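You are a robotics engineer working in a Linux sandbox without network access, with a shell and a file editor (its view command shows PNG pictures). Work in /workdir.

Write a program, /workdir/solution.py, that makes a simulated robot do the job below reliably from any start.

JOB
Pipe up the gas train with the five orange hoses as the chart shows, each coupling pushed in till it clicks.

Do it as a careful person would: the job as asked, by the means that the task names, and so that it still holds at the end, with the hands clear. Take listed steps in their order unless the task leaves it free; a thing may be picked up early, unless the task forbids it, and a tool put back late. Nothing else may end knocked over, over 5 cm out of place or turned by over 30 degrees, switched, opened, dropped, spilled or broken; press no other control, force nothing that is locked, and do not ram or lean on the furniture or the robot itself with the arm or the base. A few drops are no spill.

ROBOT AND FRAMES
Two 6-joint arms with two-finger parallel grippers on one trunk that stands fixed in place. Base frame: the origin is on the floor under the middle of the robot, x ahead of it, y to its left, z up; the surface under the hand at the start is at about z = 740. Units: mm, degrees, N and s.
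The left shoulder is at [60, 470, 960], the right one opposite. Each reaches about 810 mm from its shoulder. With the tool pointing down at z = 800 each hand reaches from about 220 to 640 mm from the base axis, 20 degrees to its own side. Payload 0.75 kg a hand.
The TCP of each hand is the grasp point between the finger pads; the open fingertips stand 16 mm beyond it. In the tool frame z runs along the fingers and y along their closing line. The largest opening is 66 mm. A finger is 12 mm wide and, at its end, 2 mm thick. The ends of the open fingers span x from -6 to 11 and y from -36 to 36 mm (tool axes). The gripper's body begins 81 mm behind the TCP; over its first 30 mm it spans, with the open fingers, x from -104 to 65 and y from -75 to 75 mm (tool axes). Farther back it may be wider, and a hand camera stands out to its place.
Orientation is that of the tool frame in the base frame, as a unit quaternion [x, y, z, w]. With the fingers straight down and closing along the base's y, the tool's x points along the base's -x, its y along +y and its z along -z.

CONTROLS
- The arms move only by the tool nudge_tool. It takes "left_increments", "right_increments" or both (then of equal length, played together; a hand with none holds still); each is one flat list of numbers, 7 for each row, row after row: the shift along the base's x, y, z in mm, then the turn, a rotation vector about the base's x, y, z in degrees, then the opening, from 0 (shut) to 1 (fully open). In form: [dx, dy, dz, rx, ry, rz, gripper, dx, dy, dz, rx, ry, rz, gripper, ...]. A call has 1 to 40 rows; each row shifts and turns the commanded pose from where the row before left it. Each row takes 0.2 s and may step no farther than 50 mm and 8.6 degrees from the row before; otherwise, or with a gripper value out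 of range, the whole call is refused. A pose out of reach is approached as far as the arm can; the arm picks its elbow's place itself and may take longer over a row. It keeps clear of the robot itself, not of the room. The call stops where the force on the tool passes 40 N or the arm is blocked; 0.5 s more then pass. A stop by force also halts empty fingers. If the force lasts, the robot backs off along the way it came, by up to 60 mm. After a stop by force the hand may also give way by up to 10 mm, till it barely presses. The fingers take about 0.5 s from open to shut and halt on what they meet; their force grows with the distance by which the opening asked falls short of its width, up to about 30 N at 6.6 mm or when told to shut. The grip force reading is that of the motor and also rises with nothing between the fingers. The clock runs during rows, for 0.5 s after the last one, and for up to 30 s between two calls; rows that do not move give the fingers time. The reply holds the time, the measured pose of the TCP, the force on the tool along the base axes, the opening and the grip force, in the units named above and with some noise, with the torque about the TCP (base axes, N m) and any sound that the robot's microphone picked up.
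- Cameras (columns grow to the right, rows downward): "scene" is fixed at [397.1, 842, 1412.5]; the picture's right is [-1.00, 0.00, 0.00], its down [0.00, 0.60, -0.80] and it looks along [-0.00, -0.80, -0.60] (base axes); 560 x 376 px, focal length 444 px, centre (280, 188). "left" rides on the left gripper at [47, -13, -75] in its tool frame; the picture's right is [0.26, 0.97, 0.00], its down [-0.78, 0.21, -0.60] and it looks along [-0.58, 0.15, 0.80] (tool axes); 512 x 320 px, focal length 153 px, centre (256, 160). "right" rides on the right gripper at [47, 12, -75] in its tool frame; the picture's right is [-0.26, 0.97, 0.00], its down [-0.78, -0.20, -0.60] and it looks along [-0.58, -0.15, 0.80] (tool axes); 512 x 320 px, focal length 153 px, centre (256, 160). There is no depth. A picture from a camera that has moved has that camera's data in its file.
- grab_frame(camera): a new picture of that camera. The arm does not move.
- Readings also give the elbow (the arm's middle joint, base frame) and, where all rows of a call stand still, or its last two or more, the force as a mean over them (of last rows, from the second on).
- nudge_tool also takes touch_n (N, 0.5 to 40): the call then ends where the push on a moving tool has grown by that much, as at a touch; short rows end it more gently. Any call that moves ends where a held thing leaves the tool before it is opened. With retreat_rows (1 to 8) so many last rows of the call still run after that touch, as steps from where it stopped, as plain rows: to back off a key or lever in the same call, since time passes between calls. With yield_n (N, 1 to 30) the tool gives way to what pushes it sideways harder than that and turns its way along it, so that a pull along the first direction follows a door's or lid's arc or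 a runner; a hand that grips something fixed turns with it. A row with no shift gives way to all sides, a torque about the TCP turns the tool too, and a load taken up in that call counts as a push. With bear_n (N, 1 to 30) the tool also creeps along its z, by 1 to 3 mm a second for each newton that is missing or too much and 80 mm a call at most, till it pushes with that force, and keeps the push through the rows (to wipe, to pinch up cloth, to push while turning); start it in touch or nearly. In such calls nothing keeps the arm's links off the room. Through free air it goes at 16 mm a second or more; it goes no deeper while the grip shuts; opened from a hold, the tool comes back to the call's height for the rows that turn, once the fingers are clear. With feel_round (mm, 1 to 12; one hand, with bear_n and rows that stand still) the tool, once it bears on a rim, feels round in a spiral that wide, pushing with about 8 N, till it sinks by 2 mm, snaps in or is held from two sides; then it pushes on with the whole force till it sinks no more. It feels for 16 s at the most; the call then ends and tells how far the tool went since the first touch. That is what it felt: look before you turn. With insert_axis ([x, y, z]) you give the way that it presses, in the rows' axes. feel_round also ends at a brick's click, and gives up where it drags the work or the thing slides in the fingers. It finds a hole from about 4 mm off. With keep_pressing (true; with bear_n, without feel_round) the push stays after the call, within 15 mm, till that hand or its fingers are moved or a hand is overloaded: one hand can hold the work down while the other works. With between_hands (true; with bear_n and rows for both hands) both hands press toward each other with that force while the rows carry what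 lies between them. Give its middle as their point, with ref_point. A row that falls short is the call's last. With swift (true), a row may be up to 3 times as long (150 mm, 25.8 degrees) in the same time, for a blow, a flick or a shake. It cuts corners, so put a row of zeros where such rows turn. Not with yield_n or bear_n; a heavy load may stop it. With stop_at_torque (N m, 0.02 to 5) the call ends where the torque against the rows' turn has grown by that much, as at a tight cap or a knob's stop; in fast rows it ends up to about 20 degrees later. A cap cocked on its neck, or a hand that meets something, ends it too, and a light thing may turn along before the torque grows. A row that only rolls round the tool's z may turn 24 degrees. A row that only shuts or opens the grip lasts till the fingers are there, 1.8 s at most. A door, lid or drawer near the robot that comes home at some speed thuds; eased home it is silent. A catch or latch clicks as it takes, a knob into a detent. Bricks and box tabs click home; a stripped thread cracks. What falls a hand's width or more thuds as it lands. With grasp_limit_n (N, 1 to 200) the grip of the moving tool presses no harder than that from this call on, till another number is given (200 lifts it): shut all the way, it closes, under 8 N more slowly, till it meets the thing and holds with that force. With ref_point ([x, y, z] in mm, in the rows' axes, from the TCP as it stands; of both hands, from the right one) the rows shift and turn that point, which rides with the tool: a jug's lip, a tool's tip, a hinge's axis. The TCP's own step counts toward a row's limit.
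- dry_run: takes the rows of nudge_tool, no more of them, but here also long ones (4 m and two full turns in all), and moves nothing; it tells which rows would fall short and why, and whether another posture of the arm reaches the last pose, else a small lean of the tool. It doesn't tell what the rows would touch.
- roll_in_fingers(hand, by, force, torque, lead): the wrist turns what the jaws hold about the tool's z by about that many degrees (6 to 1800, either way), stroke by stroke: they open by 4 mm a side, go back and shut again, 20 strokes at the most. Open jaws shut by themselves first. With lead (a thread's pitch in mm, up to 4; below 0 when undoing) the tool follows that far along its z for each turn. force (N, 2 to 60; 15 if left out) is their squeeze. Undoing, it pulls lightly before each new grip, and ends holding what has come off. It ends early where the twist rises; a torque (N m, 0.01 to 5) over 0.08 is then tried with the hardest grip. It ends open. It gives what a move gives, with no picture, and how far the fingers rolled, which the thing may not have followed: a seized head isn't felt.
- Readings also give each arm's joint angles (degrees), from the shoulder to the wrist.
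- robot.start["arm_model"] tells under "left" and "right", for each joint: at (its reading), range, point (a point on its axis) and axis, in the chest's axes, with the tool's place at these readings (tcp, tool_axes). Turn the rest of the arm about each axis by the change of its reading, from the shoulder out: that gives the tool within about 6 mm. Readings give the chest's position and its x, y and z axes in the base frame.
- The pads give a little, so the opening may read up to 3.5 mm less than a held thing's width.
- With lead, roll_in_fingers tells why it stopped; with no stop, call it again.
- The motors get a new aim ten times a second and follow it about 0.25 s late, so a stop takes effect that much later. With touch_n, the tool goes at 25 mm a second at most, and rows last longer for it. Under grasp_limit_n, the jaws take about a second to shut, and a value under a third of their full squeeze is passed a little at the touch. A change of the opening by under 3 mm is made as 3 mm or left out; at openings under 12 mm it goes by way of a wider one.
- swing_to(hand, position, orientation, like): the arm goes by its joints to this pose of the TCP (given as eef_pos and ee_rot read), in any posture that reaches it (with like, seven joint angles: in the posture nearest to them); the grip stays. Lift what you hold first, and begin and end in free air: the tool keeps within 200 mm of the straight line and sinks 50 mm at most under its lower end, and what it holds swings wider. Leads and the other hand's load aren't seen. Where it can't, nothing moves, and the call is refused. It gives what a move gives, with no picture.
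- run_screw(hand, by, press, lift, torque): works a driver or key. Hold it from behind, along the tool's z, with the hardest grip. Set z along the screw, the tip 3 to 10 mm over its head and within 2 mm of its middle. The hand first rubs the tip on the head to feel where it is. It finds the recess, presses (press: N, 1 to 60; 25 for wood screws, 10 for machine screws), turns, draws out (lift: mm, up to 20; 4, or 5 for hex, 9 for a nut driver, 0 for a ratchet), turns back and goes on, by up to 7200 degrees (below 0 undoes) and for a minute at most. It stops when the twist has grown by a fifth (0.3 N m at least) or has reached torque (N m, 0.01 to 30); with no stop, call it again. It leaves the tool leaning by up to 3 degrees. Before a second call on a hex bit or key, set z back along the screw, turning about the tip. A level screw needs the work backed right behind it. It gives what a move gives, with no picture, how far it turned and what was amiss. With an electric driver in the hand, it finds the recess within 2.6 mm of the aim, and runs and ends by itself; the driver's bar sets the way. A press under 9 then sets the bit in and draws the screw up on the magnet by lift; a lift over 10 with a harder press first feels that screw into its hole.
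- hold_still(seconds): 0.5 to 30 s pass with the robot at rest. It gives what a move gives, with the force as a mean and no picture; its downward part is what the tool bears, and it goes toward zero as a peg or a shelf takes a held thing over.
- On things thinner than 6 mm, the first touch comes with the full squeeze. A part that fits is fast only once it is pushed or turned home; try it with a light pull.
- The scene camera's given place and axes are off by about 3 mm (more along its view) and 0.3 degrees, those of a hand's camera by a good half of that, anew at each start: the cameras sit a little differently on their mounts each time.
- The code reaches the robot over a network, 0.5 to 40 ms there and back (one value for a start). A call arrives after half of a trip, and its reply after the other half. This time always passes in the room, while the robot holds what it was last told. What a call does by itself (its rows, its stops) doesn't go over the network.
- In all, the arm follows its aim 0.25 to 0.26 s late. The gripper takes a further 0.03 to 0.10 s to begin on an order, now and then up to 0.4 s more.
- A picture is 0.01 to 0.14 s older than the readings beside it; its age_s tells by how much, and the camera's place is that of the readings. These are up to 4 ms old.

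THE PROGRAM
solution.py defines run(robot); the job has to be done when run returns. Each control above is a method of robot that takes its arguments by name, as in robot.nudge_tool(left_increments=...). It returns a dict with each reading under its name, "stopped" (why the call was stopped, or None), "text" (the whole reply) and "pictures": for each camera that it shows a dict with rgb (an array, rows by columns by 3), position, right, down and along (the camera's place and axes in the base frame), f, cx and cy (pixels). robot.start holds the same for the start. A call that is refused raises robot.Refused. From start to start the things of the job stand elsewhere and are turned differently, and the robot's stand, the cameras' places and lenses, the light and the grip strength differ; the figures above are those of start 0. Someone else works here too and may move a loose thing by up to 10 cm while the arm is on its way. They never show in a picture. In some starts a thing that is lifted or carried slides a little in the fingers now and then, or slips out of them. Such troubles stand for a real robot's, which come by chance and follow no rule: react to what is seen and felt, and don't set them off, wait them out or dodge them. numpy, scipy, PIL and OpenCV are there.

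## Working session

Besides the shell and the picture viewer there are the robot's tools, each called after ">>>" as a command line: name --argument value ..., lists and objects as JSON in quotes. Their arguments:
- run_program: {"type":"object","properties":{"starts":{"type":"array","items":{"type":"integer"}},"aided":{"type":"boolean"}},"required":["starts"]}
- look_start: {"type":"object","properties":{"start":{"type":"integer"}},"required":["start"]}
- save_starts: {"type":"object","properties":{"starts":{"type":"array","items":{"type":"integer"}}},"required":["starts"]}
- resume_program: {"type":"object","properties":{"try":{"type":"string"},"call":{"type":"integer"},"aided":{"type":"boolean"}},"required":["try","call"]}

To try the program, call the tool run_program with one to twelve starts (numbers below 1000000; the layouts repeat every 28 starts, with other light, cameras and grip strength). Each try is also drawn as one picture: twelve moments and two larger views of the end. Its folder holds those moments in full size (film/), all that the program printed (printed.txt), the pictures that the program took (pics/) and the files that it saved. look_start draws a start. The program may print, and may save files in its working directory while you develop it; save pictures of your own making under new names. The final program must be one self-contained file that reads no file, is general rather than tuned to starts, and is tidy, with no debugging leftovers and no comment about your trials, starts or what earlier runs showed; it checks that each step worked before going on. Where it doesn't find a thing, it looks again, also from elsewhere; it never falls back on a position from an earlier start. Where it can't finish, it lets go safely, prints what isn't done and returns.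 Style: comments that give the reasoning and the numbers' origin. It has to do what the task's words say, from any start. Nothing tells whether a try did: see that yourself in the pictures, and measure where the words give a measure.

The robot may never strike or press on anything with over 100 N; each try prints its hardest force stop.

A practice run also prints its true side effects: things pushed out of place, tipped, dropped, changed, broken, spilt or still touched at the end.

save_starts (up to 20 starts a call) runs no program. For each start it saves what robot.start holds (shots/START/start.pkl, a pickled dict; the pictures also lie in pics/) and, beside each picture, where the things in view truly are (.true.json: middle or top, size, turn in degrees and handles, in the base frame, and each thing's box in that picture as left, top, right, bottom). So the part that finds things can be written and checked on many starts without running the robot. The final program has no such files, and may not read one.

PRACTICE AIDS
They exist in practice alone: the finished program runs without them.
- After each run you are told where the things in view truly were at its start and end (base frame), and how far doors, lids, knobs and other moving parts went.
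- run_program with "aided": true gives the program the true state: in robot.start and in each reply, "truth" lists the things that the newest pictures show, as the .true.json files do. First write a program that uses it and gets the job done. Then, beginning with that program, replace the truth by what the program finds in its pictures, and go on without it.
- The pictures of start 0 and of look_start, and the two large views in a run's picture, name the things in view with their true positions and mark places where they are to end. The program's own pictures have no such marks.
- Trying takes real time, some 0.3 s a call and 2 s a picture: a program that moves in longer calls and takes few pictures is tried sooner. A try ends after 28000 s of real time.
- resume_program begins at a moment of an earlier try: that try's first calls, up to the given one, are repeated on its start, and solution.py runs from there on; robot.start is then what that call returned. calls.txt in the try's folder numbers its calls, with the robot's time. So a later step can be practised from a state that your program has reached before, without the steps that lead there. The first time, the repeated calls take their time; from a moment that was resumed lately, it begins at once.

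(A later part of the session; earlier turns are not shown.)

```bash
cd /workdir; cat src/c_find.py src/d_arm.py
```

```text
# ---------------------------------------------------------------- finding couplings

class CouplingModel:
    """The edges of nut, stem and sleeve. The nut has flats toward its y axis."""
    PLAIN, SLEEVE, FACET = range(3)
    FAINT = .08  # in the hand's shadow the nut is nearly as grey as the table

    def outline(self, eye, coarse):
        edges, toward = Outline(), level(eye)
        side, distance = np.cross(UP, toward), norm(eye[:2])
        shade = 6.5 * eye[2] / max(distance, 1)  # how much of stem or sleeve the nut hides
        for s in (1, -1):
            out = s * side + toward * 4 / distance
            along = np.linspace(1.5, TIP - NUT_HALF - 2.5, 6)
            edges.add(out * STEM_RADIUS + np.outer(NUT_HALF + along, UP), UP, out, self.PLAIN, along > -shade)
            along = np.linspace(.12, .88, 5) * SLEEVE_LENGTH
            radii = np.interp(along, [0, SLEEVE_LENGTH], SLEEVE_RADII)
            edges.add(np.outer(radii, out) - np.outer(NUT_HALF + along, UP), UP, out, self.SLEEVE, along > shade)
        angles = np.linspace(-.6, .6, 5)
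        rim = np.outer(np.cos(angles), toward) * np.sign(TIP - eye[2]) + np.outer(np.sin(angles), side)
        edges.add(rim * (STEM_RADIUS - .8) + UP * TIP, np.cross(UP, rim), UP, self.PLAIN)
        corners = np.array([heading(k * 60 * DEG) for k in range(6)]) * NUT_CORNER
        middles = (corners + np.roll(corners, -1, 0)) / 2
        facing = ((eye - middles) * middles).sum(1) > .06 * norm(eye) * NUT_FLAT
        for k in range(6):
            inner = facing[k] and facing[k - 1]
            edges.add(corners[k] + np.outer(np.linspace(-.8, .8, 5) * NUT_HALF, UP), UP, unit(corners[k]),
                      self.FACET if inner else self.PLAIN, (facing[k] or facing[k - 1]) and not (inner and coarse))
            flat = corners[(k + 1) % 6] - corners[k]
            for s in (1, -1):
                points = middles[k] + np.outer([-.28, 0, .28], flat) + s * NUT_HALF * UP
                far_rim = (s * eye[2] > NUT_HALF) & (abs(points @ side) > SLEEVE_RADII[0] + .5)
                edges.add(points, unit(flat), s * UP, self.PLAIN, facing[k] | far_rim)
        return edges.arrays()

    def likely(self, view, kinds, line, brightening):
        orange = sample(view.orange, line)
        inside, outside = orange[:, :-8], orange[:, 8:]
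        return np.where(kinds[:, None] == self.SLEEVE, inside * (1 - outside), 1 - inside)


class Coupling:
    """A coupling's place: the nut's centre, and its frame, whose z is the way the stem points."""

    def __init__(self, centre, axis, flat=UP):
        across = unit(np.cross(flat + [1e-3, 2e-3, 0], axis))
        self.centre, self.frame = centre, np.c_[across, np.cross(axis, across), axis]
        self.score, self.trouble = 0., 0.  # how surely it is seen, and how awkwardly it lies

    @property
    def tip(self):
        return self.centre + self.axis * TIP

    @property
    def axis(self):
        return self.frame[:, 2]

    @property
    def lying(self):
        return self.centre[2] < TABLE + 22 and abs(self.axis[2]) < .35

    def fit(self, views, shift, spin, reach=4):
        """Refine by the edges in the views. shift and spin are the doubts in its place and its turn:
        one number or one for each of its axes. Returns the share of edges that were found."""
        prior = np.zeros((6, 6))
        prior[:3, :3] = self.frame * np.square(shift) @ self.frame.T
        prior[3:, 3:] = self.frame * np.square(spin) @ self.frame.T
        schedule = [step for step in [(9, 4.5), (6, 2.5), (4, 1.5), (3, .8), (2, .5)] if step[0] <= reach]
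        x, _, _, found = fit_edges(views, CouplingModel(), self.centre, self.frame, self.centre, prior, schedule)
        self.centre, self.frame = self.centre + x[:3], turn(x[3:]) @ self.frame
        return found.mean() if len(found) else 0.


# Probes around the place where the hose enters the nut: mm toward the tip, and across.
PROBES = np.array([[-3, 0], [-8, 0], [-14, 0], [-21, 0],  # hose
                   [4, 3], [4, -3], [11, 3], [11, -3], [18, 3], [18, -3],  # nut
                   [4, 13], [4, -13], [16, 13], [16, -13], [28, 7], [28, -7], [-7, 10], [-7, -10]], np.float32)


def end_score(view, pixels, along, across):
    """How much the picture looks like a hose ending in a nut, from 0 to 1. along and across are
    the pixel steps of a millimetre. The hose's own red tells how bright white is just there."""
    probes = pixels[..., None, :] + PROBES[:, :1] * along[..., None, :] + PROBES[:, 1:] * across[..., None, :]
    orange, pale = sample(view.orange, probes), sample(view.pale, probes)
    white = sample(view.red, probes[..., :4, :]).mean(-1) + .02
    nut, around = pale[..., 4:10].mean(-1) / white, pale[..., 10:] / white[..., None]
    contrast = ramp(abs(nut[..., None] - around) - .14, .2).mean(-1)
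    return (orange[..., :4].mean(-1)**2 * (1 - orange[..., 4:10].mean(-1))**3 * (1 - orange[..., 10:].mean(-1))**2
            * ramp(nut - .68, .55) * (.2 + .8 * contrast))


def coupling_score(views, centres, axes):
    """The views' joint support for couplings at these places; near views that see them side-on count most."""
    support, weights = 0, .3
    for view in views:
        rears, sight = centres - axes * NUT_HALF, unit(centres - view.eye)
        pixels, normal = view.project(rears), np.cross(axes, sight)
        along, across = view.project(rears + axes) - pixels, view.project(rears + unit(normal)) - pixels
        weight = (view.sees(centres) & view.sees(rears - axes * 12)) * np.minimum(2 * norm(along, axis=-1), 1) * norm(normal, axis=-1)
        support, weights = support + weight * end_score(view, pixels, along, across), weights + weight
    return support / weights


def hose_ends(view):
    """Pixels and picture directions of all that looks like a hose's end."""
    solid = (view.orange > .5).astype(np.uint8)
    rim = cv2.morphologyEx(solid, cv2.MORPH_GRADIENT, np.ones((2, 2), np.uint8)) > 0
    bright = cv2.dilate(view.pale, np.ones((5, 5), np.uint8)) > .5 * cv2.dilate(view.red * solid, np.ones((3, 3), np.uint8))
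    pixels = np.argwhere(rim & bright & (view.clear > 0))[:, ::-1].astype(np.float32)
    # The hose's width gives the scale; its direction is sought.
    radius = cv2.dilate(cv2.distanceTransform(solid, cv2.DIST_L2, 3), np.ones((9, 9), np.uint8))
    scale = np.maximum(sample(radius, pixels) - .3, 1.1)[:, None, None] / SLEEVE_RADII[1]
    ways = np.array([heading(a)[:2] for a in np.arange(24) * 15 * DEG], np.float32)
    scores = np.max([end_score(view, pixels[:, None], ways * scale * size, ways[:, ::-1] * [-1, 1] * scale)
                     for size in (.6, 1.)], 0) if len(pixels) else np.zeros((0, 1))
    ends = []
    for k in np.argsort(-scores.max(1)):
        if scores[k].max() < .3 or len(ends) == 24:
            break
        way = ways[scores[k].argmax()]
        if all(norm(pixels[k] - p) > 12 * scale[k].item() or way @ w < 0 for p, w in ends):
            ends.append((pixels[k], way))
    return ends


def find_couplings(views, allowed):
    """Couplings in the region where allowed(points) holds, best first.

    A hose end in one picture leaves a distance and a slant open. Either it lies on the table, or
    the other views settle them; the edges decide between the two.
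    """
    guesses, slants = [], np.linspace(-48, 48, 9)[:, None] * DEG
    for view in views:
        for pixel, way in hose_ends(view):
            ray = view.ray(pixel)
            sideways = unit(view.ray(pixel + way) - ray)
            rears = view.eye + np.outer(np.arange(70, 1500, 4), ray)
            rears = rears[allowed(rears) & (rears[:, 2] > TABLE + 12)]
            slanted = np.cos(slants) * sideways + np.sin(slants) * ray
            slanted = slanted[slanted[:, 2] < .2]  # a loose end does not point up
            options = [((rears[:, None] + slanted * NUT_HALF).reshape(-1, 3), np.tile(slanted, (len(rears), 1)), False)]
            if ray[2] < -.2:
                rears = view.eye + np.outer((TABLE + NUT_FLAT + np.array([0, 4, 8, 12]) - view.eye[2]) / ray[2], ray)
                rears, flat = rears[allowed(rears)], unit(sideways - ray * sideways[2] / ray[2])
                options.append((rears + flat * NUT_HALF, np.tile(flat, (len(rears), 1)), True))
            for centres, axes, lying in options:
                if len(centres):
                    scores = coupling_score(views, centres, axes) - lying * .006 * (centres[:, 2] - TABLE - NUT_FLAT)
                    guesses.append((scores.max(), lying, Coupling(centres[scores.argmax()], axes[scores.argmax()])))
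    found, tried = [], []
    for score, lying, c in sorted(guesses, key=lambda guess: -guess[0]):
        if score > .25 and not any(lying == other and norm(c.centre - at) < 6 for at, other in tried):
            tried.append((c.centre, lying))
            edges = c.fit(views, (3, 1.5, 3) if lying else 3, np.array([4 if lying else 12, 12, 8]) * DEG)
            c.score = np.sqrt(coupling_score(views, c.centre, c.axis)) * ramp(edges - .42, .5) * (1 if c.lying else .8)
            found.append(c)
    kept = []
    for c in sorted(found, key=lambda c: -c.score):
        if c.score > .2 and all(norm(c.centre - other.centre) > 13 for other in kept):
            kept.append(c)
    return kept


def awkwardness(coupling, couplings, views):
    """A cost for a doubtful coupling, and for a hose or nut where the fingers would come down."""
    across = unit(np.cross(coupling.axis, UP))
    fingers = coupling.centre - UP * 2 + [a * coupling.axis + b * across for a in (-12, -4, 4) for b in (-17, -12, 12, 17)]
    shown = np.array([view.sees(fingers) for view in views])
    orange = (shown * [sample(view.orange, view.project(fingers)) for view in views]).sum(0) / (shown.sum(0) + .5)
    crowded = any(norm(fingers - c.centre, axis=1).min() < 13 for c in couplings if c is not coupling and c.lying)
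    return 4 * orange.max() + 3 * crowded + 4 * (not coupling.lying) + 6 * max(.7 - coupling.score, 0)


def standing(views, top):
    """How high the nut stands over the socket at top, and how well the views bear that out."""
    tries = []
    for gap in (0, 4, 8):
        for roll in (0, 20, 40):
            c = Coupling(top + UP * (NUT_HALF + gap), -UP, heading(roll * DEG))
            edges = c.fit(views, (.7, .7, 2), np.array([2, 2, 10]) * DEG, 4)
            tries.append((edges, c.centre[2] - NUT_HALF - top[2], coupling_score(views, c.centre, c.axis)))
    return np.round(max(tries), 2)


def refind(coupling, view, radius):
    """The coupling as a near view shows it, within radius of where it was thought to be, or None.
    One view says little about distance, so that stays near the old estimate, or the table's."""
    normal = UP if coupling.lying else unit(coupling.centre - view.eye)
    side = unit(np.cross(normal, coupling.axis))
    ticks = np.arange(-radius, radius + .1, 2.)
    u, v, angle = [g.reshape(-1, 1) for g in np.meshgrid(ticks, ticks, np.arange(-30, 31, 10) * DEG)]
    centres, axes = coupling.centre + u * side + v * np.cross(side, normal), turn(angle * normal) @ coupling.axis
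    scores = coupling_score([view], centres, axes) * np.exp(-(u**2 + v**2) / (2 * radius)**2 - angle**2 / 2)[:, 0]
    best = scores.argmax()
    tries = []
    for centre, axis, spin, handicap in ((coupling.centre, coupling.axis, 3, 0), (centres[best], axes[best], 8, .06)):
        for roll in (0, 30 * DEG):
            c = Coupling(centre, axis, turn(axis * roll) @ normal)
            edges = c.fit([view], (2.5, 1.5 if coupling.lying else 2.5, 2.5), np.array([3, spin, 8]) * DEG, 6)
            support = coupling_score([view], c.centre, c.axis)
            c.score = (edges + .5 * support - handicap) * (support > .08)
            tries.append(c)
    best = max(tries, key=lambda c: c.score)
    print("   refind %.2f" % scores.max(), [round(c.score, 2) for c in tries], best.centre - coupling.centre, best.axis, coupling.axis) #D
    return best if best.score > .5 else None


def trace(views, start, way, allowed):
    """Follow a hose in the views from a nut's rear face to its other coupling.

    A beam search lays smooth curves of the hose's length, 10 mm at a time, and keeps those that run
    on orange in most views. Returns the curve, the coupling and how well the views bear them out.
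    """
    step, beam = 10., 500
    gaps = [cv2.distanceTransform((view.orange < .3).astype(np.uint8), cv2.DIST_L2, 3) for view in views]
    bends = np.array([[0., 0.]] + [heading(k * 2 * np.pi / count)[:2] * size
                                   for size, count in ((.12, 6), (.27, 10), (.5, 12)) for k in range(count)])

    def misfit(points):
        """0 on the hose and 1 well off it, over the views; what a view can't see counts half."""
        return np.mean([np.where(view.sees(points), np.minimum(
            sample(gap, view.project(points)) * view.depth(points) / view.focal / 5, 1), .5)
            for view, gap in zip(views, gaps)], 0)

    curves, ways, costs, best = np.array([[start, start + way * step]]), np.array([way]), np.zeros(1), (np.inf,)
    for count in range(2, int((HOSE_LENGTH + 60) / step)):
        side = unit(np.cross(ways, [.36, .48, .8]))
        onward = unit(ways[:, None] + bends[:, :1] * side[:, None] + bends[:, 1:] * np.cross(ways, side)[:, None])
        points = curves[:, -1:] + step * onward
        total = costs[:, None] + misfit(points) + .9 * (bends**2).sum(1) + np.maximum(TABLE + 2 - points[..., 2], 0) / 3
        points, onward, total = points.reshape(-1, 3), onward.reshape(-1, 3), total.ravel()
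        order = np.argsort(total)[:beam * 8]
        cells = np.c_[points[order] / 4, onward[order] * 4].round()  # alike curves would crowd out the rest
        order = order[np.sort(np.unique(cells, axis=0, return_index=True)[1])[:beam]]
        curves = np.concatenate([curves[order // len(bends)], points[order, None]], 1)
        ways, costs = onward[order], total[order]
        for past in (-3, 0, 3) if count * step > HOSE_LENGTH else ():
            centres = curves[:, -1] + ways * (NUT_HALF + past)
            support = coupling_score(views, centres, ways) * allowed(centres)
            merit = costs / count - .4 * support
            k = merit.argmin()
            best = min(best, (merit[k], curves[k], Coupling(centres[k], ways[k]), support[k]), key=lambda b: b[0])
    _, curve, end, support = best
    end.fit(views, 3, np.array([8, 8, 10]) * DEG)
    end.score = support
    return curve, end, 1 - misfit(curve).mean()


# ---------------------------------------------------------------- arm control

# The joints' servo stiffness in N m per radian, from pressing on a fixed thing.
STIFFNESS = np.array([100., 150., 160., 25., 60., 10.])
# How far an aim has to lead a joint: against the load (per N m), and against friction, which
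# has a fixed part and one that grows with the load. Fitted to the readings of free moves.
SAG = np.array([0, .145, .15, 1., .5, 0]) * DEG
FRICTION = np.array([.2, .05, 0, .17, .15, .25]) * DEG
LOAD_FRICTION = np.array([0, .09, .11, 0, 0, 0]) * DEG
OPENING = 66.
STRAIGHT = 8 * DEG  # with the wrist straighter than this, the robot may lose track of rows


def loads(side, q):
    """The torque of the arm's weight on each joint in N m, taking the links as four point masses."""
    elbow, wrist, _, tool, axes = chain(side, q)
    pivots = np.array([SHOULDER[side], SHOULDER[side], elbow, wrist, wrist, wrist])
    masses = [(.8, (SHOULDER[side] + elbow) / 2, 2), (.7, (elbow + wrist) / 2, 3), (.3, wrist, 4),
              (.75, wrist + tool[:, 2] * 80, 6)]
    return sum(9.8e-3 * kg * (np.cross(UP, at - pivots) * axes).sum(1) * (np.arange(6) < joints)
               for kg, at, joints in masses)


class Arm:
    """One arm, steered in joint space. q is in true angles; read and aim are in the motors' angles."""

    def __init__(self, robot, side, calibration):
        self.robot, self.side, self.calibration, self.grip = robot, side, calibration, 1.
        self.learnt = {1: np.zeros(6), -1: np.zeros(6)}  # further lead needed, by the way a joint moves
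        self.heard, self.descending = "", np.zeros(6)
        self.take(robot.start)
        self.aim = self.read.copy()

    @property
    def q(self):
        return self.read + self.calibration.offsets(self.side)

    def pose(self):
        return forward(self.side, self.q)

    def at(self, point):
        """Where a point given in tool axes is."""
        tcp, tool = self.pose()
        return tcp + tool @ point

    def take(self, reply):
        """Keep a reply's readings. The pose is read more finely than the joint angles."""
        side, self.stopped = self.side, reply.get("stopped")
        q = np.array(reply[side + "_joint angles"])[[0, 1, 3, 4, 5, 6]] * DEG * JOINT_SIGN[side]
        tool = Rotation.from_quat(reply[side + "_ee_rot"]).as_matrix()
        self.read = follow(side, q, np.array(reply[side + "_eef_pos"]), tool, 30.)
        self.width, self.squeeze = reply[side + "_grip_width"], reply[side + "_finger_force"]
        self.force = np.array(reply.get(side + "_mean force", reply[side + "_ft_force"]))
        self.heard += " ".join(row for row in reply.get("text", "").splitlines() if row.startswith("heard"))

    def swing(self, aim):
        """Go to an aim by the robot's own joint move. This also makes the commanded pose known exactly."""
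        tcp, tool = forward(self.side, aim)
        like = np.insert(aim * JOINT_SIGN[self.side] / DEG, 2, 0)
        self.take(self.robot.swing_to(hand=self.side, position=tcp.tolist(), like=like.tolist(),
                                      orientation=Rotation.from_matrix(tool).as_quat().tolist()))
        self.aim = self.read.copy() if self.stopped else aim
        return not self.stopped

    def send(self, aims, grip=None, rest=1, pace=35., lag=30., **options):
        """Play joint aims as rows of at most pace mm, then rest. False if the call was stopped, or
        if the hand ends more than lag mm off: rows that the arm cannot follow end a call silently."""
        self.grip = self.grip if grip is None else grip
        corners = np.array([self.aim, *aims])
        dense = np.vstack([corners[:1]] + [np.linspace(a, b, 3 + int(abs(b - a).max() / DEG))[1:]
                                           for a, b in zip(corners, corners[1:])])
        tcp, tool = forward(self.side, dense)
        effort = np.max([norm(np.diff(tcp, axis=0), axis=1) / pace, abs(np.diff(dense, axis=0)).max(1) / (9 * DEG),
                         norm(turn_of(tool[1:] @ tool[:-1].transpose(0, 2, 1)), axis=1) / (7 * DEG)], 0)
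        effort = np.r_[0, np.cumsum(effort + 1e-6)]
        marks = np.r_[np.linspace(0, effort[-1], int(effort[-1]) + 2), [effort[-1]] * rest]
        steps = np.stack([np.interp(marks, effort, joint) for joint in dense.T], 1)
        tcp, tool = forward(self.side, steps)
        rows = np.c_[np.diff(tcp, axis=0), turn_of(tool[1:] @ tool[:-1].transpose(0, 2, 1)) / DEG,
                     np.full(len(steps) - 1, self.grip)]
        for first in range(0, len(rows), 40):
            part = rows[first:first + 40]
            reply = self.robot.nudge_tool(**{self.side + "_increments": part.ravel().tolist()}, **options)
            self.take(reply)
            self.aim = steps[first + len(part)]
            if self.stopped or "now the measured" in reply["text"]:
                print("STOP", self.side, self.stopped, [r for r in reply["text"].splitlines() if "stop" in r]) #D
                self.aim = self.read.copy()  # the robot has set its commanded pose to the measured one
                return False
            (due, due_tool), (at, at_tool) = forward(self.side, self.aim - self.lead(self.read, 0)), forward(self.side, self.read)
            if norm(due - at) + 100 * norm(turn_of(due_tool @ at_tool.T)) > lag:
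                print("STOP lost", self.side, due - at, self.aim / DEG, self.read / DEG) #D
                self.swing(self.read + self.lead(self.read, 0))
                return False
        return True

    def fingers(self, grip):
        """Open or shut, and give the fingers time."""
        return self.send([self.aim], grip, rest=3)

    def lead(self, read, way):
        """How far the aims must be ahead for joints that move in these ways (1, -1, or 0 at rest)."""
        torque = loads(self.side, read)
        return (-SAG * torque + way * (FRICTION + LOAD_FRICTION * abs(torque))
                + (1 + way) / 2 * self.learnt[1] + (1 - way) / 2 * self.learnt[-1])

    def go(self, path, learn=.6, **options):
        """Follow a joint path, leading each joint by its lag, and learn the lags from the result."""
        kept, way, last, turned = self.aim - self.read, np.zeros(6), self.read, self.read
        aims = []
        for q in path - self.calibration.offsets(self.side):
            now = np.where(abs(q - last) * LEVER > .15, np.sign(q - last), 0)
            turned = np.where((now != 0) & (now != way), last, turned)
            way, last = np.where(now != 0, now, way), np.where(now != 0, q, last)
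            aims.append(last + np.where(way != 0, self.lead(last, way), kept))
        while aims:
            bend = np.array([self.aim, *aims])[:, 4]
            straight = (np.minimum(bend[1:], bend[:-1]) < STRAIGHT) & (np.maximum(bend[1:], bend[:-1]) > -STRAIGHT)
            count = min(np.argmax(np.r_[straight != straight[0], True]), 5 if straight[0] else len(aims))
            if not (self.swing(aims[count - 1]) if straight[0] else self.send(aims[:count], **options)):
                return False
            aims = aims[count:]
        if straight[0] and not self.send([self.aim], **options):
            return False
        moved = (self.read - turned) * way * LEVER > .25
        for s, learnt in self.learnt.items():
            learnt += learn * (way == s) * np.where(moved, last - self.read, s * .15 * DEG)
            np.clip(learnt, -.8 * DEG, .8 * DEG, out=learnt)
        return True

    def move(self, goal, tool=None, point=np.zeros(3), within=None, **options):
        """Take a point of the tool straight to the goal; with within, correct till it is that near."""
        tool = self.pose()[1] if tool is None else tool
        for _ in range(4 if within else 1):
            if not self.go(line(self.side, self.q, goal, tool, point), **options):
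                return False
            if within and norm(self.at(point) - goal) < within:
                break
        return True

    def poise(self, goal, tool, point):
        """Bring a point to the goal from above, each joint arriving the way it turns in a descent.
        Friction then holds them all back alike, so that this repeats well and lower() goes straight."""
        for _ in range(3):
            q, above = [follow(self.side, self.q, goal + UP * rise, tool, 3., point) for rise in (0, 4)]
            if not self.go(np.array([above + np.sign(above - q) * .25 * DEG, q]), learn=.9, pace=8.):
                return False
            if norm((self.at(point) - goal)[:2]) < .5:
                break
        self.descending = self.aim - self.read
        return True

    def lower(self, goal, tool, point, push=0., **options):
        """After poise(): aim a point at the goal, and so far past it that the soft joints push down."""
        q = follow(self.side, self.q, goal, tool, 3., point)
        torque = jacobian(self.side, q, goal)[2] * -push / 1000
        aim = q - self.calibration.offsets(self.side) + self.descending + torque / STIFFNESS
        return self.send([aim], **{"pace": 4., "rest": 2, "lag": 90., **options})
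```

```bash
cd /workdir; cat src/e_plan.py src/f_job.py
```

```text
# ---------------------------------------------------------------- keeping clear

# The hand as spheres in tool axes (x, y, z, radius): one finger with y counted from its pad, and
# the body: rail, the blocks on either side of it, and the wrist.
FINGER_SPHERES = np.array([[-3, 2.5, 13, 3], [6.5, 2.5, 13, 3], [-1, 4, 1, 5], [7, 4, 1, 5], [3, 8, -18, 11],
                           [2, 18, -50, 20]])
BODY_SPHERES = np.array([[0, 58, -96, 19], [0, -58, -96, 19], [0, 25, -96, 25], [0, -25, -96, 25], [48, 0, -92, 21],
                         [-82, 0, -102, 28], [-48, 0, -112, 22], [0, 0, -135, 36], [0, 0, -170, 34], [0, 0, -200, 34]])
PLATFORM_EDGE, PLATFORM_TOP = 185., 835.  # the stand that carries the arms
VESSEL_RADIUS, PLATE_HALF, PLATE_TOP = 35., np.array([44., 350.]), 747.
CHART_GAP = 90.  # nothing goes farther behind the rack than this: the chart stands there


def arm_spheres(side, q, width, held=None):
    """Centres (..., n, 3) and radii of spheres that cover forearm and hand, and a held coupling."""
    elbow, wrist, tcp, tool, _ = chain(side, q)
    finger = FINGER_SPHERES + [0, width / 2, 0, 0]
    hand = [finger, finger * [1, -1, 1, 1], BODY_SPHERES]
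    if held is not None:
        hand.append(np.array([[*held.centre, 9], [*held.centre + held.axis * (TIP - 4), 4]]))
    hand = np.vstack(hand)
    centres = tcp[..., None, :] + hand[:, :3] @ np.swapaxes(tool, -1, -2)
    forearm = wrist[..., None, :] + np.array([[.2], [.4], [.6]]) * (elbow - wrist)[..., None, :]
    return np.concatenate([centres, forearm], -2), np.r_[hand[:, 3], [30] * 3]


def beyond(*excess):
    """The distance from a box or cylinder, given how far a point is past each of its faces."""
    excess = np.array(np.broadcast_arrays(*excess))
    return norm(np.maximum(excess, 0), axis=0) + np.minimum(excess.max(0), 0)


class Room:
    """What the arms have to keep clear of."""

    def __init__(self, calibration):
        self.calibration, self.plugged = calibration, set()
        self.hose = np.zeros((0, 3))  # points along a hose that hangs from the rack
        self.random = np.random.default_rng(0)

    def local(self, points):
        origin, axes = self.calibration.rack()
        return (points - origin) @ axes

    def port(self, name):
        origin, axes = self.calibration.rack()
        return origin + axes @ PORTS[name]

    def distance(self, points):
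        """From the stand and the rack."""
        x, y, z = np.moveaxis(self.local(points), -1, 0)
        across = y - (2.5 - np.clip(np.round(2.5 - y / PITCH), 0, 5)) * PITCH
        gaps = [beyond(points[..., 0] - PLATFORM_EDGE, z - PLATFORM_TOP), CHART_GAP - x,
                beyond(np.hypot(points[..., 0] - 60, abs(points[..., 1]) - 470) - 75, z - 1000),
                beyond(abs(x) - PLATE_HALF[0], abs(y) - PLATE_HALF[1], z - PLATE_TOP),
                beyond(np.hypot(x, across) - VESSEL_RADIUS, z - 825),
                beyond(abs(x) - HEAD_HALF[0], abs(across) - HEAD_HALF[1], z - SOCKET_TOP + RING_HEIGHT)]
        for name in self.plugged:
            gaps.append(beyond(np.hypot(x, y - PORTS[name][1]) - NUT_CORNER, z - SOCKET_TOP - 40))
        return np.min(gaps, 0)

    def clearance(self, side, q, width, held=None, travelling=False):
        """The least gap for joint angles (..., 6). The fingertips may touch the table, and a held
        coupling's own hose is no obstacle, except when travelling, which also shuns the space of
        the finished hoses above the rack and the other arm's side."""
        centres, radii = arm_spheres(side, q, width, held)
        floor = TABLE + np.select([radii > 12, radii < 6], [10, 0 if travelling else -14], 0)
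        gaps = np.minimum(self.distance(centres), centres[..., 2] - floor)
        if len(self.hose):
            hose = norm(centres[..., None, :] - self.hose, axis=-1).min(-1) - HOSE_RADIUS
            gaps = np.minimum(gaps, hose + np.where(radii < 12, 0 if travelling else 100, 0))
        if travelling:
            x, y, z = np.moveaxis(self.local(centres), -1, 0)
            gaps = np.min([gaps, beyond(-x - 22, abs(y) - 340, z - 1030), beyond(520 - abs(y), z - 830),
                           centres[..., 1] * OUTWARD[side] + 290], 0)
            # Stretched out, or with its wrist over the shoulder, the arm cannot follow rows.
            reach = norm((chain(side, q)[1] - SHOULDER[side])[..., :2], axis=-1)
            return np.min([(gaps - radii).min(-1), (q[..., 2] - 22 * DEG) * 60, reach - 90], 0)
        return (gaps - radii).min(-1)

    def route(self, side, start, goal, width, held=None, extra=None):
        """The shortest clear joint path, straight or bent through one or two places; None if none.
        Near its ends it need be no clearer than they are. extra(paths) may add to their cost."""
        share = np.linspace(0, 1, 24)[:, None]
        bends = np.array([4 * share * (1 - share), np.sin(2 * np.pi * share) / 2, np.sin(np.pi * share)**.5])
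        ends = self.clearance(side, np.array([start, goal]), width, held, True) - 1
        need = np.minimum(14, np.minimum(ends[0] + 70 * share, ends[1] + 70 * (1 - share))[:, 0])
        best, best_cost = np.zeros((3, 6)), np.inf
        for spread in (0, 10, 20, 20, 10, 5, 30, 15, 8, 4):
            count = 60 if spread else 1
            shapes = best + self.random.normal(0, spread * DEG, (count, 3, 6)) * [.7, .7, .7, 1, 1, .5] * .6
            paths = np.clip(start + share * (goal - start) + np.einsum("kso,nkj->nsj", bends, shapes), JOINT_LOW, JOINT_HIGH)
            paths[:, [0, -1]] = start, goal
            short = np.maximum(need - self.clearance(side, paths, width, held, True), 0).sum(1)
            penalty = 30 * short + (extra(paths) if extra else 0)
            cost = path_length(side, paths) + penalty
            k = cost.argmin()
            if cost[k] < best_cost:
                best, best_cost, path, clear, flawless = shapes[k], cost[k], paths[k], short[k] < 8, penalty[k] < 1
            if flawless and spread in (0, 5):
                break
        return path[1:] if clear else None


def path_length(side, paths):
    """The TCP's way in mm, with 100 mm added for each radian that the tool turns."""
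    tcp, tool = forward(side, paths)
    turned = norm(np.diff(tool, axis=-3), axis=(-1, -2)) / np.sqrt(2)
    return (norm(np.diff(tcp, axis=-2), axis=-1) + 100 * turned).sum(-1)


# ---------------------------------------------------------------- choosing grasps

NUT_WIDTHS = 11.5, 17.5  # openings at which the fingers hold a nut: 14 mm over flats, 16 over corners
AJAR, LOOSE = .44, .36  # openings to take a coupling and to let it go beside its neighbour
CORNER = np.array([9.5, 0, 16])  # the fingertip's corner on the camera's side
BACK_OFF = 45.  # how far the hand stops short of a grasp, to look


def in_hand(slant, lying=True):
    """A held coupling in tool axes. It slants from the fingers toward the camera, which so sees it
    side-on and the socket past it. The fingertip's corner stays 5 mm short of the nut's face, or it
    would land on the socket's ring. A lying nut can be taken only as deep as the table allows."""
    axis, normal = np.array([np.sin(slant), 0, np.cos(slant)]), np.array([-np.cos(slant), 0, np.sin(slant)])
    depth = NUT_FLAT - 1.5 if lying else NUT_FLAT
    centre = CORNER - 5.5 * axis - (depth - 15.5 * np.cos(slant) * lying) * normal
    return Coupling(centre, axis, np.array([0, 1., 0]))


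def holding(held, centre, axis, closing):
    """The TCP and tool axes that put a held coupling at centre along axis, the fingers closing
    as nearly as can be along closing."""
    closing = unit(closing - axis * (closing @ axis))
    pads = unit(np.array([0, 1., 0]) - held.axis * held.axis[1])
    tool = np.c_[np.cross(closing, axis), closing, axis] @ np.array([np.cross(pads, held.axis), pads, held.axis])
    return centre - tool @ held.centre, tool


def posture_cost(side, q):
    """Small for a posture with room to correct in: off the joint limits, elbow and wrist bent."""
    margin = np.minimum(q - JOINT_LOW, JOINT_HIGH - q).min()
    return 2 * sum(max(1 - room / (enough * DEG), 0) for room, enough in ((margin, 15), (q[2] - CRANK, 45), (abs(q[4]), 30)))


def stays_bent(q, other):
    """Whether the wrist keeps well off straight between two near postures."""
    return abs(other - q).max() < 45 * DEG and min(abs(q[4]), abs(other[4])) > STRAIGHT + 4 * DEG and q[4] * other[4] > 0


class Grasp(NamedTuple):
    cost: float
    side: str
    q: np.ndarray
    held: Coupling  # in tool axes


def grasps(room, side, coupling):
    """Each way that this arm can take the coupling, best first."""
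    if coupling.lying:
        across = unit(np.cross(coupling.axis, UP))
        ways = [(turn(coupling.axis * roll * DEG) @ across, abs(roll) / 8) for roll in (0, 10, -10, 20, -20, 30, -30)]
    else:
        ways = [(turn(coupling.axis * roll * DEG) @ coupling.frame[:, 0], 0) for roll in range(0, 360, 15)]
    options, backs = [], []
    for slant in (60, 72, 48, 82):
        held = in_hand(slant * DEG, coupling.lying)
        for closing, cost in ways:
            tcp, tool = holding(held, coupling.centre, coupling.axis, closing)
            for q in inverse(side, tcp, tool):
                back = [b for b in inverse(side, tcp - tool[:, 2] * BACK_OFF, tool) if stays_bent(q, b)]
                if back:
                    options.append(Grasp(cost + abs(slant - 62) / 15 + posture_cost(side, q), side, q, held))
                    backs.append([q, back[0]])
    gaps = room.clearance(side, np.array(backs), AJAR * OPENING).min(1) if options else []
    return sorted([option._replace(cost=option.cost + max(7 - gap, 0) / 3) for option, gap in zip(options, gaps) if gap > 1],
                  key=lambda option: option.cost)


def seats(room, side, held, port):
    """Costs, joint angles and azimuths of the ways that this arm can hold the coupling over the port."""
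    rows, top = [], room.port(port)
    for azimuth in np.arange(-70, 71, 10) * DEG:
        tcp, tool = holding(held, top + UP * NUT_HALF, -UP, heading(azimuth + 90 * DEG))
        for q in inverse(side, tcp, tool):
            for above in inverse(side, tcp + UP * 20, tool):
                if stays_bent(q, above):
                    rows.append([posture_cost(side, q) + (azimuth / (70 * DEG))**2, azimuth, *q, *above])
    rows = np.array(rows).reshape(-1, 14)
    gaps = room.clearance(side, rows[:, 2:8], LOOSE * OPENING)
    rows, gaps = rows[gaps > 1.5], gaps[gaps > 1.5]
    return rows[:, 0] + np.maximum(7 - gaps, 0) / 3, rows[:, 8:], rows[:, 1]


def best_seat(options, q, trail=None):
    """The cost and joint angles of the seat that is best reached from q. If the hose is to hang
    toward the azimuth trail, the hand has to come from another side."""
    costs, joints, azimuths = options
    if not len(costs):
        return np.inf, None
    costs = costs + abs(joints - q) @ [.2, .2, .2, .45, .45, .45]
    if trail is not None:
        costs = costs + np.maximum(abs(wrapped(trail - azimuths)) - 95 * DEG, 0) / (20 * DEG)
    return costs.min(), joints[costs.argmin()]


class Move(NamedTuple):
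    """One coupling's way into one port."""
    cost: float = np.inf
    coupling: Coupling = None
    grasp: Grasp = None
    port: str = None
    trail: float = None


class Planner:
    """Weighs the moves that are open with the room as it is now."""
    TRAILS = 138 * DEG, -138 * DEG  # a first end's hose should hang in front of the rack, beside the hand

    def __init__(self, room):
        self.room, self.known = room, {}

    def once(self, key, compute):
            self.known[key] = compute()

    def move(self, coupling, port, trail=None):
        best = Move()
        for side in SHOULDER:
            for grasp in self.once((side, coupling), lambda: grasps(self.room, side, coupling))[:40]:
                options = self.once((side, port, *grasp.held.centre), lambda: seats(self.room, side, grasp.held, port))
                cost = grasp.cost + best_seat(options, grasp.q, trail)[0]
                if cost < best.cost:
                    best = Move(cost, coupling, grasp, port, trail)
        return best

    def first_move(self, coupling, pair):
        """The best way to begin a pair with this coupling, with an eye on the hose's other end."""
        moves = []
        for port, other in (pair, pair[::-1]):
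            top = self.room.port(port)
            natural = azimuth_of(coupling.centre - coupling.axis * SPAN - top)
            for trail in self.TRAILS:
                later = self.once((port, trail), lambda: self.move(hanging(top, trail)[1], other).cost)
                move = self.move(coupling, port, trail)
                moves.append(move._replace(cost=move.cost + later + 1.5 * abs(wrapped(natural - trail))))
        return min(moves, key=lambda move: move.cost)

    def begin(self, couplings, pairs):
        """Share out the hoses among the pairs so that all first moves are easy; returns the easiest."""
        hoses = group_into_hoses(couplings)
        table = [[min((move._replace(cost=move.cost + c.trouble) for c in hose for move in [self.first_move(c, pair)]),
                      key=lambda move: move.cost) for hose in hoses] + [Move()] * len(pairs) for pair in pairs]
        rows, columns = linear_sum_assignment([[min(move.cost, 40) for move in row] for row in table])
        return min((table[i][j] for i, j in zip(rows, columns)), key=lambda move: move.cost)


def hanging(top, azimuth):
    """The curve and free coupling of a hose that is plugged in at top only. As seen in the
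    pictures, it arches 100 mm over the socket and stands on its tip some 205 mm away."""
    end = Coupling(top * [1, 1, 0] + heading(azimuth) * 205 + UP * (TABLE + 23), heading(azimuth) * .35 - UP * .937)
    u = np.linspace(0, 1, 30)[:, None]
    knots = [top + UP * 30, top + UP * 170, end.centre - end.axis * 200, end.centre - end.axis * 20]
    return sum(k * w * u**n * (1 - u)**(3 - n) for n, (k, w) in enumerate(zip(knots, (1, 3, 3, 1)))), end


def group_into_hoses(couplings):
    """The couplings in twos that seem to share a hose, which lies about straight; the rest singly."""
    def misfit(a, b):
        along = a.centre - b.centre
        return abs(norm(along) - SPAN) / 25 + 4 * (2 - (a.axis - b.axis) @ unit(along))
    hoses, left = [], list(couplings)
    for a, b in sorted(combinations(couplings, 2), key=lambda two: misfit(*two)):
        if a in left and b in left and misfit(a, b) < 3:
            hoses.append([a, b])
            left = [c for c in left if c not in (a, b)]
    return hoses + [[c] for c in left]


# ---------------------------------------------------------------- moving and looking

class Trouble(Exception):
    """A step did not work; the job looks again and goes on from what it sees."""


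class Body:
    """Both arms and the cameras. One arm works at a time, while the other waits at its side."""

    def __init__(self, robot):
        self.robot, self.calibration = robot, Calibration(robot.start)
        self.room = Room(self.calibration)
        self.arms = {side: Arm(robot, side, self.calibration) for side in SHOULDER}
        self.arm = self.arms["right"]

    def picture(self, arm):
        view = View(self.robot.grab_frame(camera=arm.side)["pictures"][arm.side])
        self.calibration.adopt(view, arm.side, arm.read, arm.width)
        return view

    def look(self):
        """The working hand's view, lined up with the rack where that shows."""
        view = self.picture(self.arm)
        view.pinned = self.calibration.update(view, self.room.plugged)
        note("view", eye=view.eye, axes=view.axes, pinned=view.pinned, clear=view.clear > .5, rack=self.calibration.rack(), q=self.arm.q) #D
        return view

    def scene(self):
        """The fixed camera's view, lined up with the rack."""
        view = View(self.robot.grab_frame(camera="scene")["pictures"]["scene"])
        origin, axes = self.calibration.rack()
        x = fit_edges([view], RackModel(self.room.plugged), origin, axes, view.eye, np.diag([6] * 3 + [.3 * DEG] * 3)**2,
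                      [(9, 4), (6, 2.5), (4, 1.5), (3, .8)])[0]
        view.eye, view.axes = view.eye - x[:3], turn(-x[3:]) @ view.axes
        note("view", eye=view.eye, axes=view.axes, pinned=True, clear=view.clear > .5, rack=self.calibration.rack()) #D
        return view

    def travel(self, goal, held=None, extra=None, **options):
        """Take the working arm to these joint angles, round what is in the way."""
        arm = self.arm
        path = self.room.route(arm.side, arm.q, goal, max(arm.width, options.get("grip", 0) * OPENING), held, extra)
        if path is None:
            raise Trouble("there is no clear way")
        if not arm.go(path, **options):
            raise Trouble("the arm was stopped on its way")

    def posture(self, side, tcp, azimuth, pitch):
        """Joint angles that put the empty hand there (angles in degrees), or None."""
        options = [q for q in inverse(side, np.array(tcp, float), pointing(azimuth * DEG, pitch * DEG))
                   if self.room.clearance(side, q, OPENING, travelling=True) > 8]
        return min(options, key=lambda q: abs(q - self.arms[side].q).sum() + abs(q[3]), default=None)

    def park(self):
        s = OUTWARD[self.arm.side]
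        for place in ([310, s * 400, 1070], [260, s * 430, 1130]):
            q = self.posture(self.arm.side, place, -s * 30, 20)
            if q is not None:
                return self.travel(q, grip=1., pace=45.)

    def use(self, side):
        if side != self.arm.side:
            self.park()
            self.arm = self.arms[side]
        return self.arm

    def looks_from(self, stations, sides=None):
        """A view from each station (place, azimuth, pitch) that an arm can get to."""
        views = []
        for station in stations:
            for side in sides or sorted(self.arms, key=lambda side: side != self.arm.side):
                q = self.posture(side, *station)
                if q is not None:
                    self.use(side)
                    self.travel(q, grip=1., pace=45.)
                    views.append(self.look())
                    break
        return views

    def calibrate(self):
        """Find the rack, then look at it from varied postures till both arms know where they are."""
        for height, pitch in ((1080, 22), (1130, 10), (1040, 35)):
            views = []
            for side in sorted(self.arms, key=lambda side: -OUTWARD[side] * self.arms[side].pose()[0][1]):
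                arm, s = self.arms[side], OUTWARD[side]
                options = inverse(side, np.array([320, s * 230, height]), pointing(-s * 15 * DEG, pitch * DEG))
                arm.swing(min(options, key=lambda q: abs(q - arm.read).sum()))
                views.append(self.picture(arm))
            scene = View(self.robot.grab_frame(camera="scene")["pictures"]["scene"])
            self.calibration.begin(*find_rack(views + [scene]))
            if all([self.calibration.update(view) for view in views]):
                break
            print("rack not found", self.calibration.rack(), [v.fit for v in views]) #D
        else:
            raise Trouble("the rack was not found")
        for side, s in OUTWARD.items():
            x, y = self.calibration.rack()[0][:2]
            views = self.looks_from([([x - 150, y + s * 290, 980], -s * 40, 30), ([x - 90, s * 170, 935], s * 10, 55),
                                     ([x - 170, s * 110, 1010], s * 15, 22)], [side])
            print("rack", self.calibration.rack()[0], [np.round(v.fit, 2).tolist() for v in views]) #D
            if sum(view.pinned for view in views) < 2:
                raise Trouble("the rack does not show as expected")
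```

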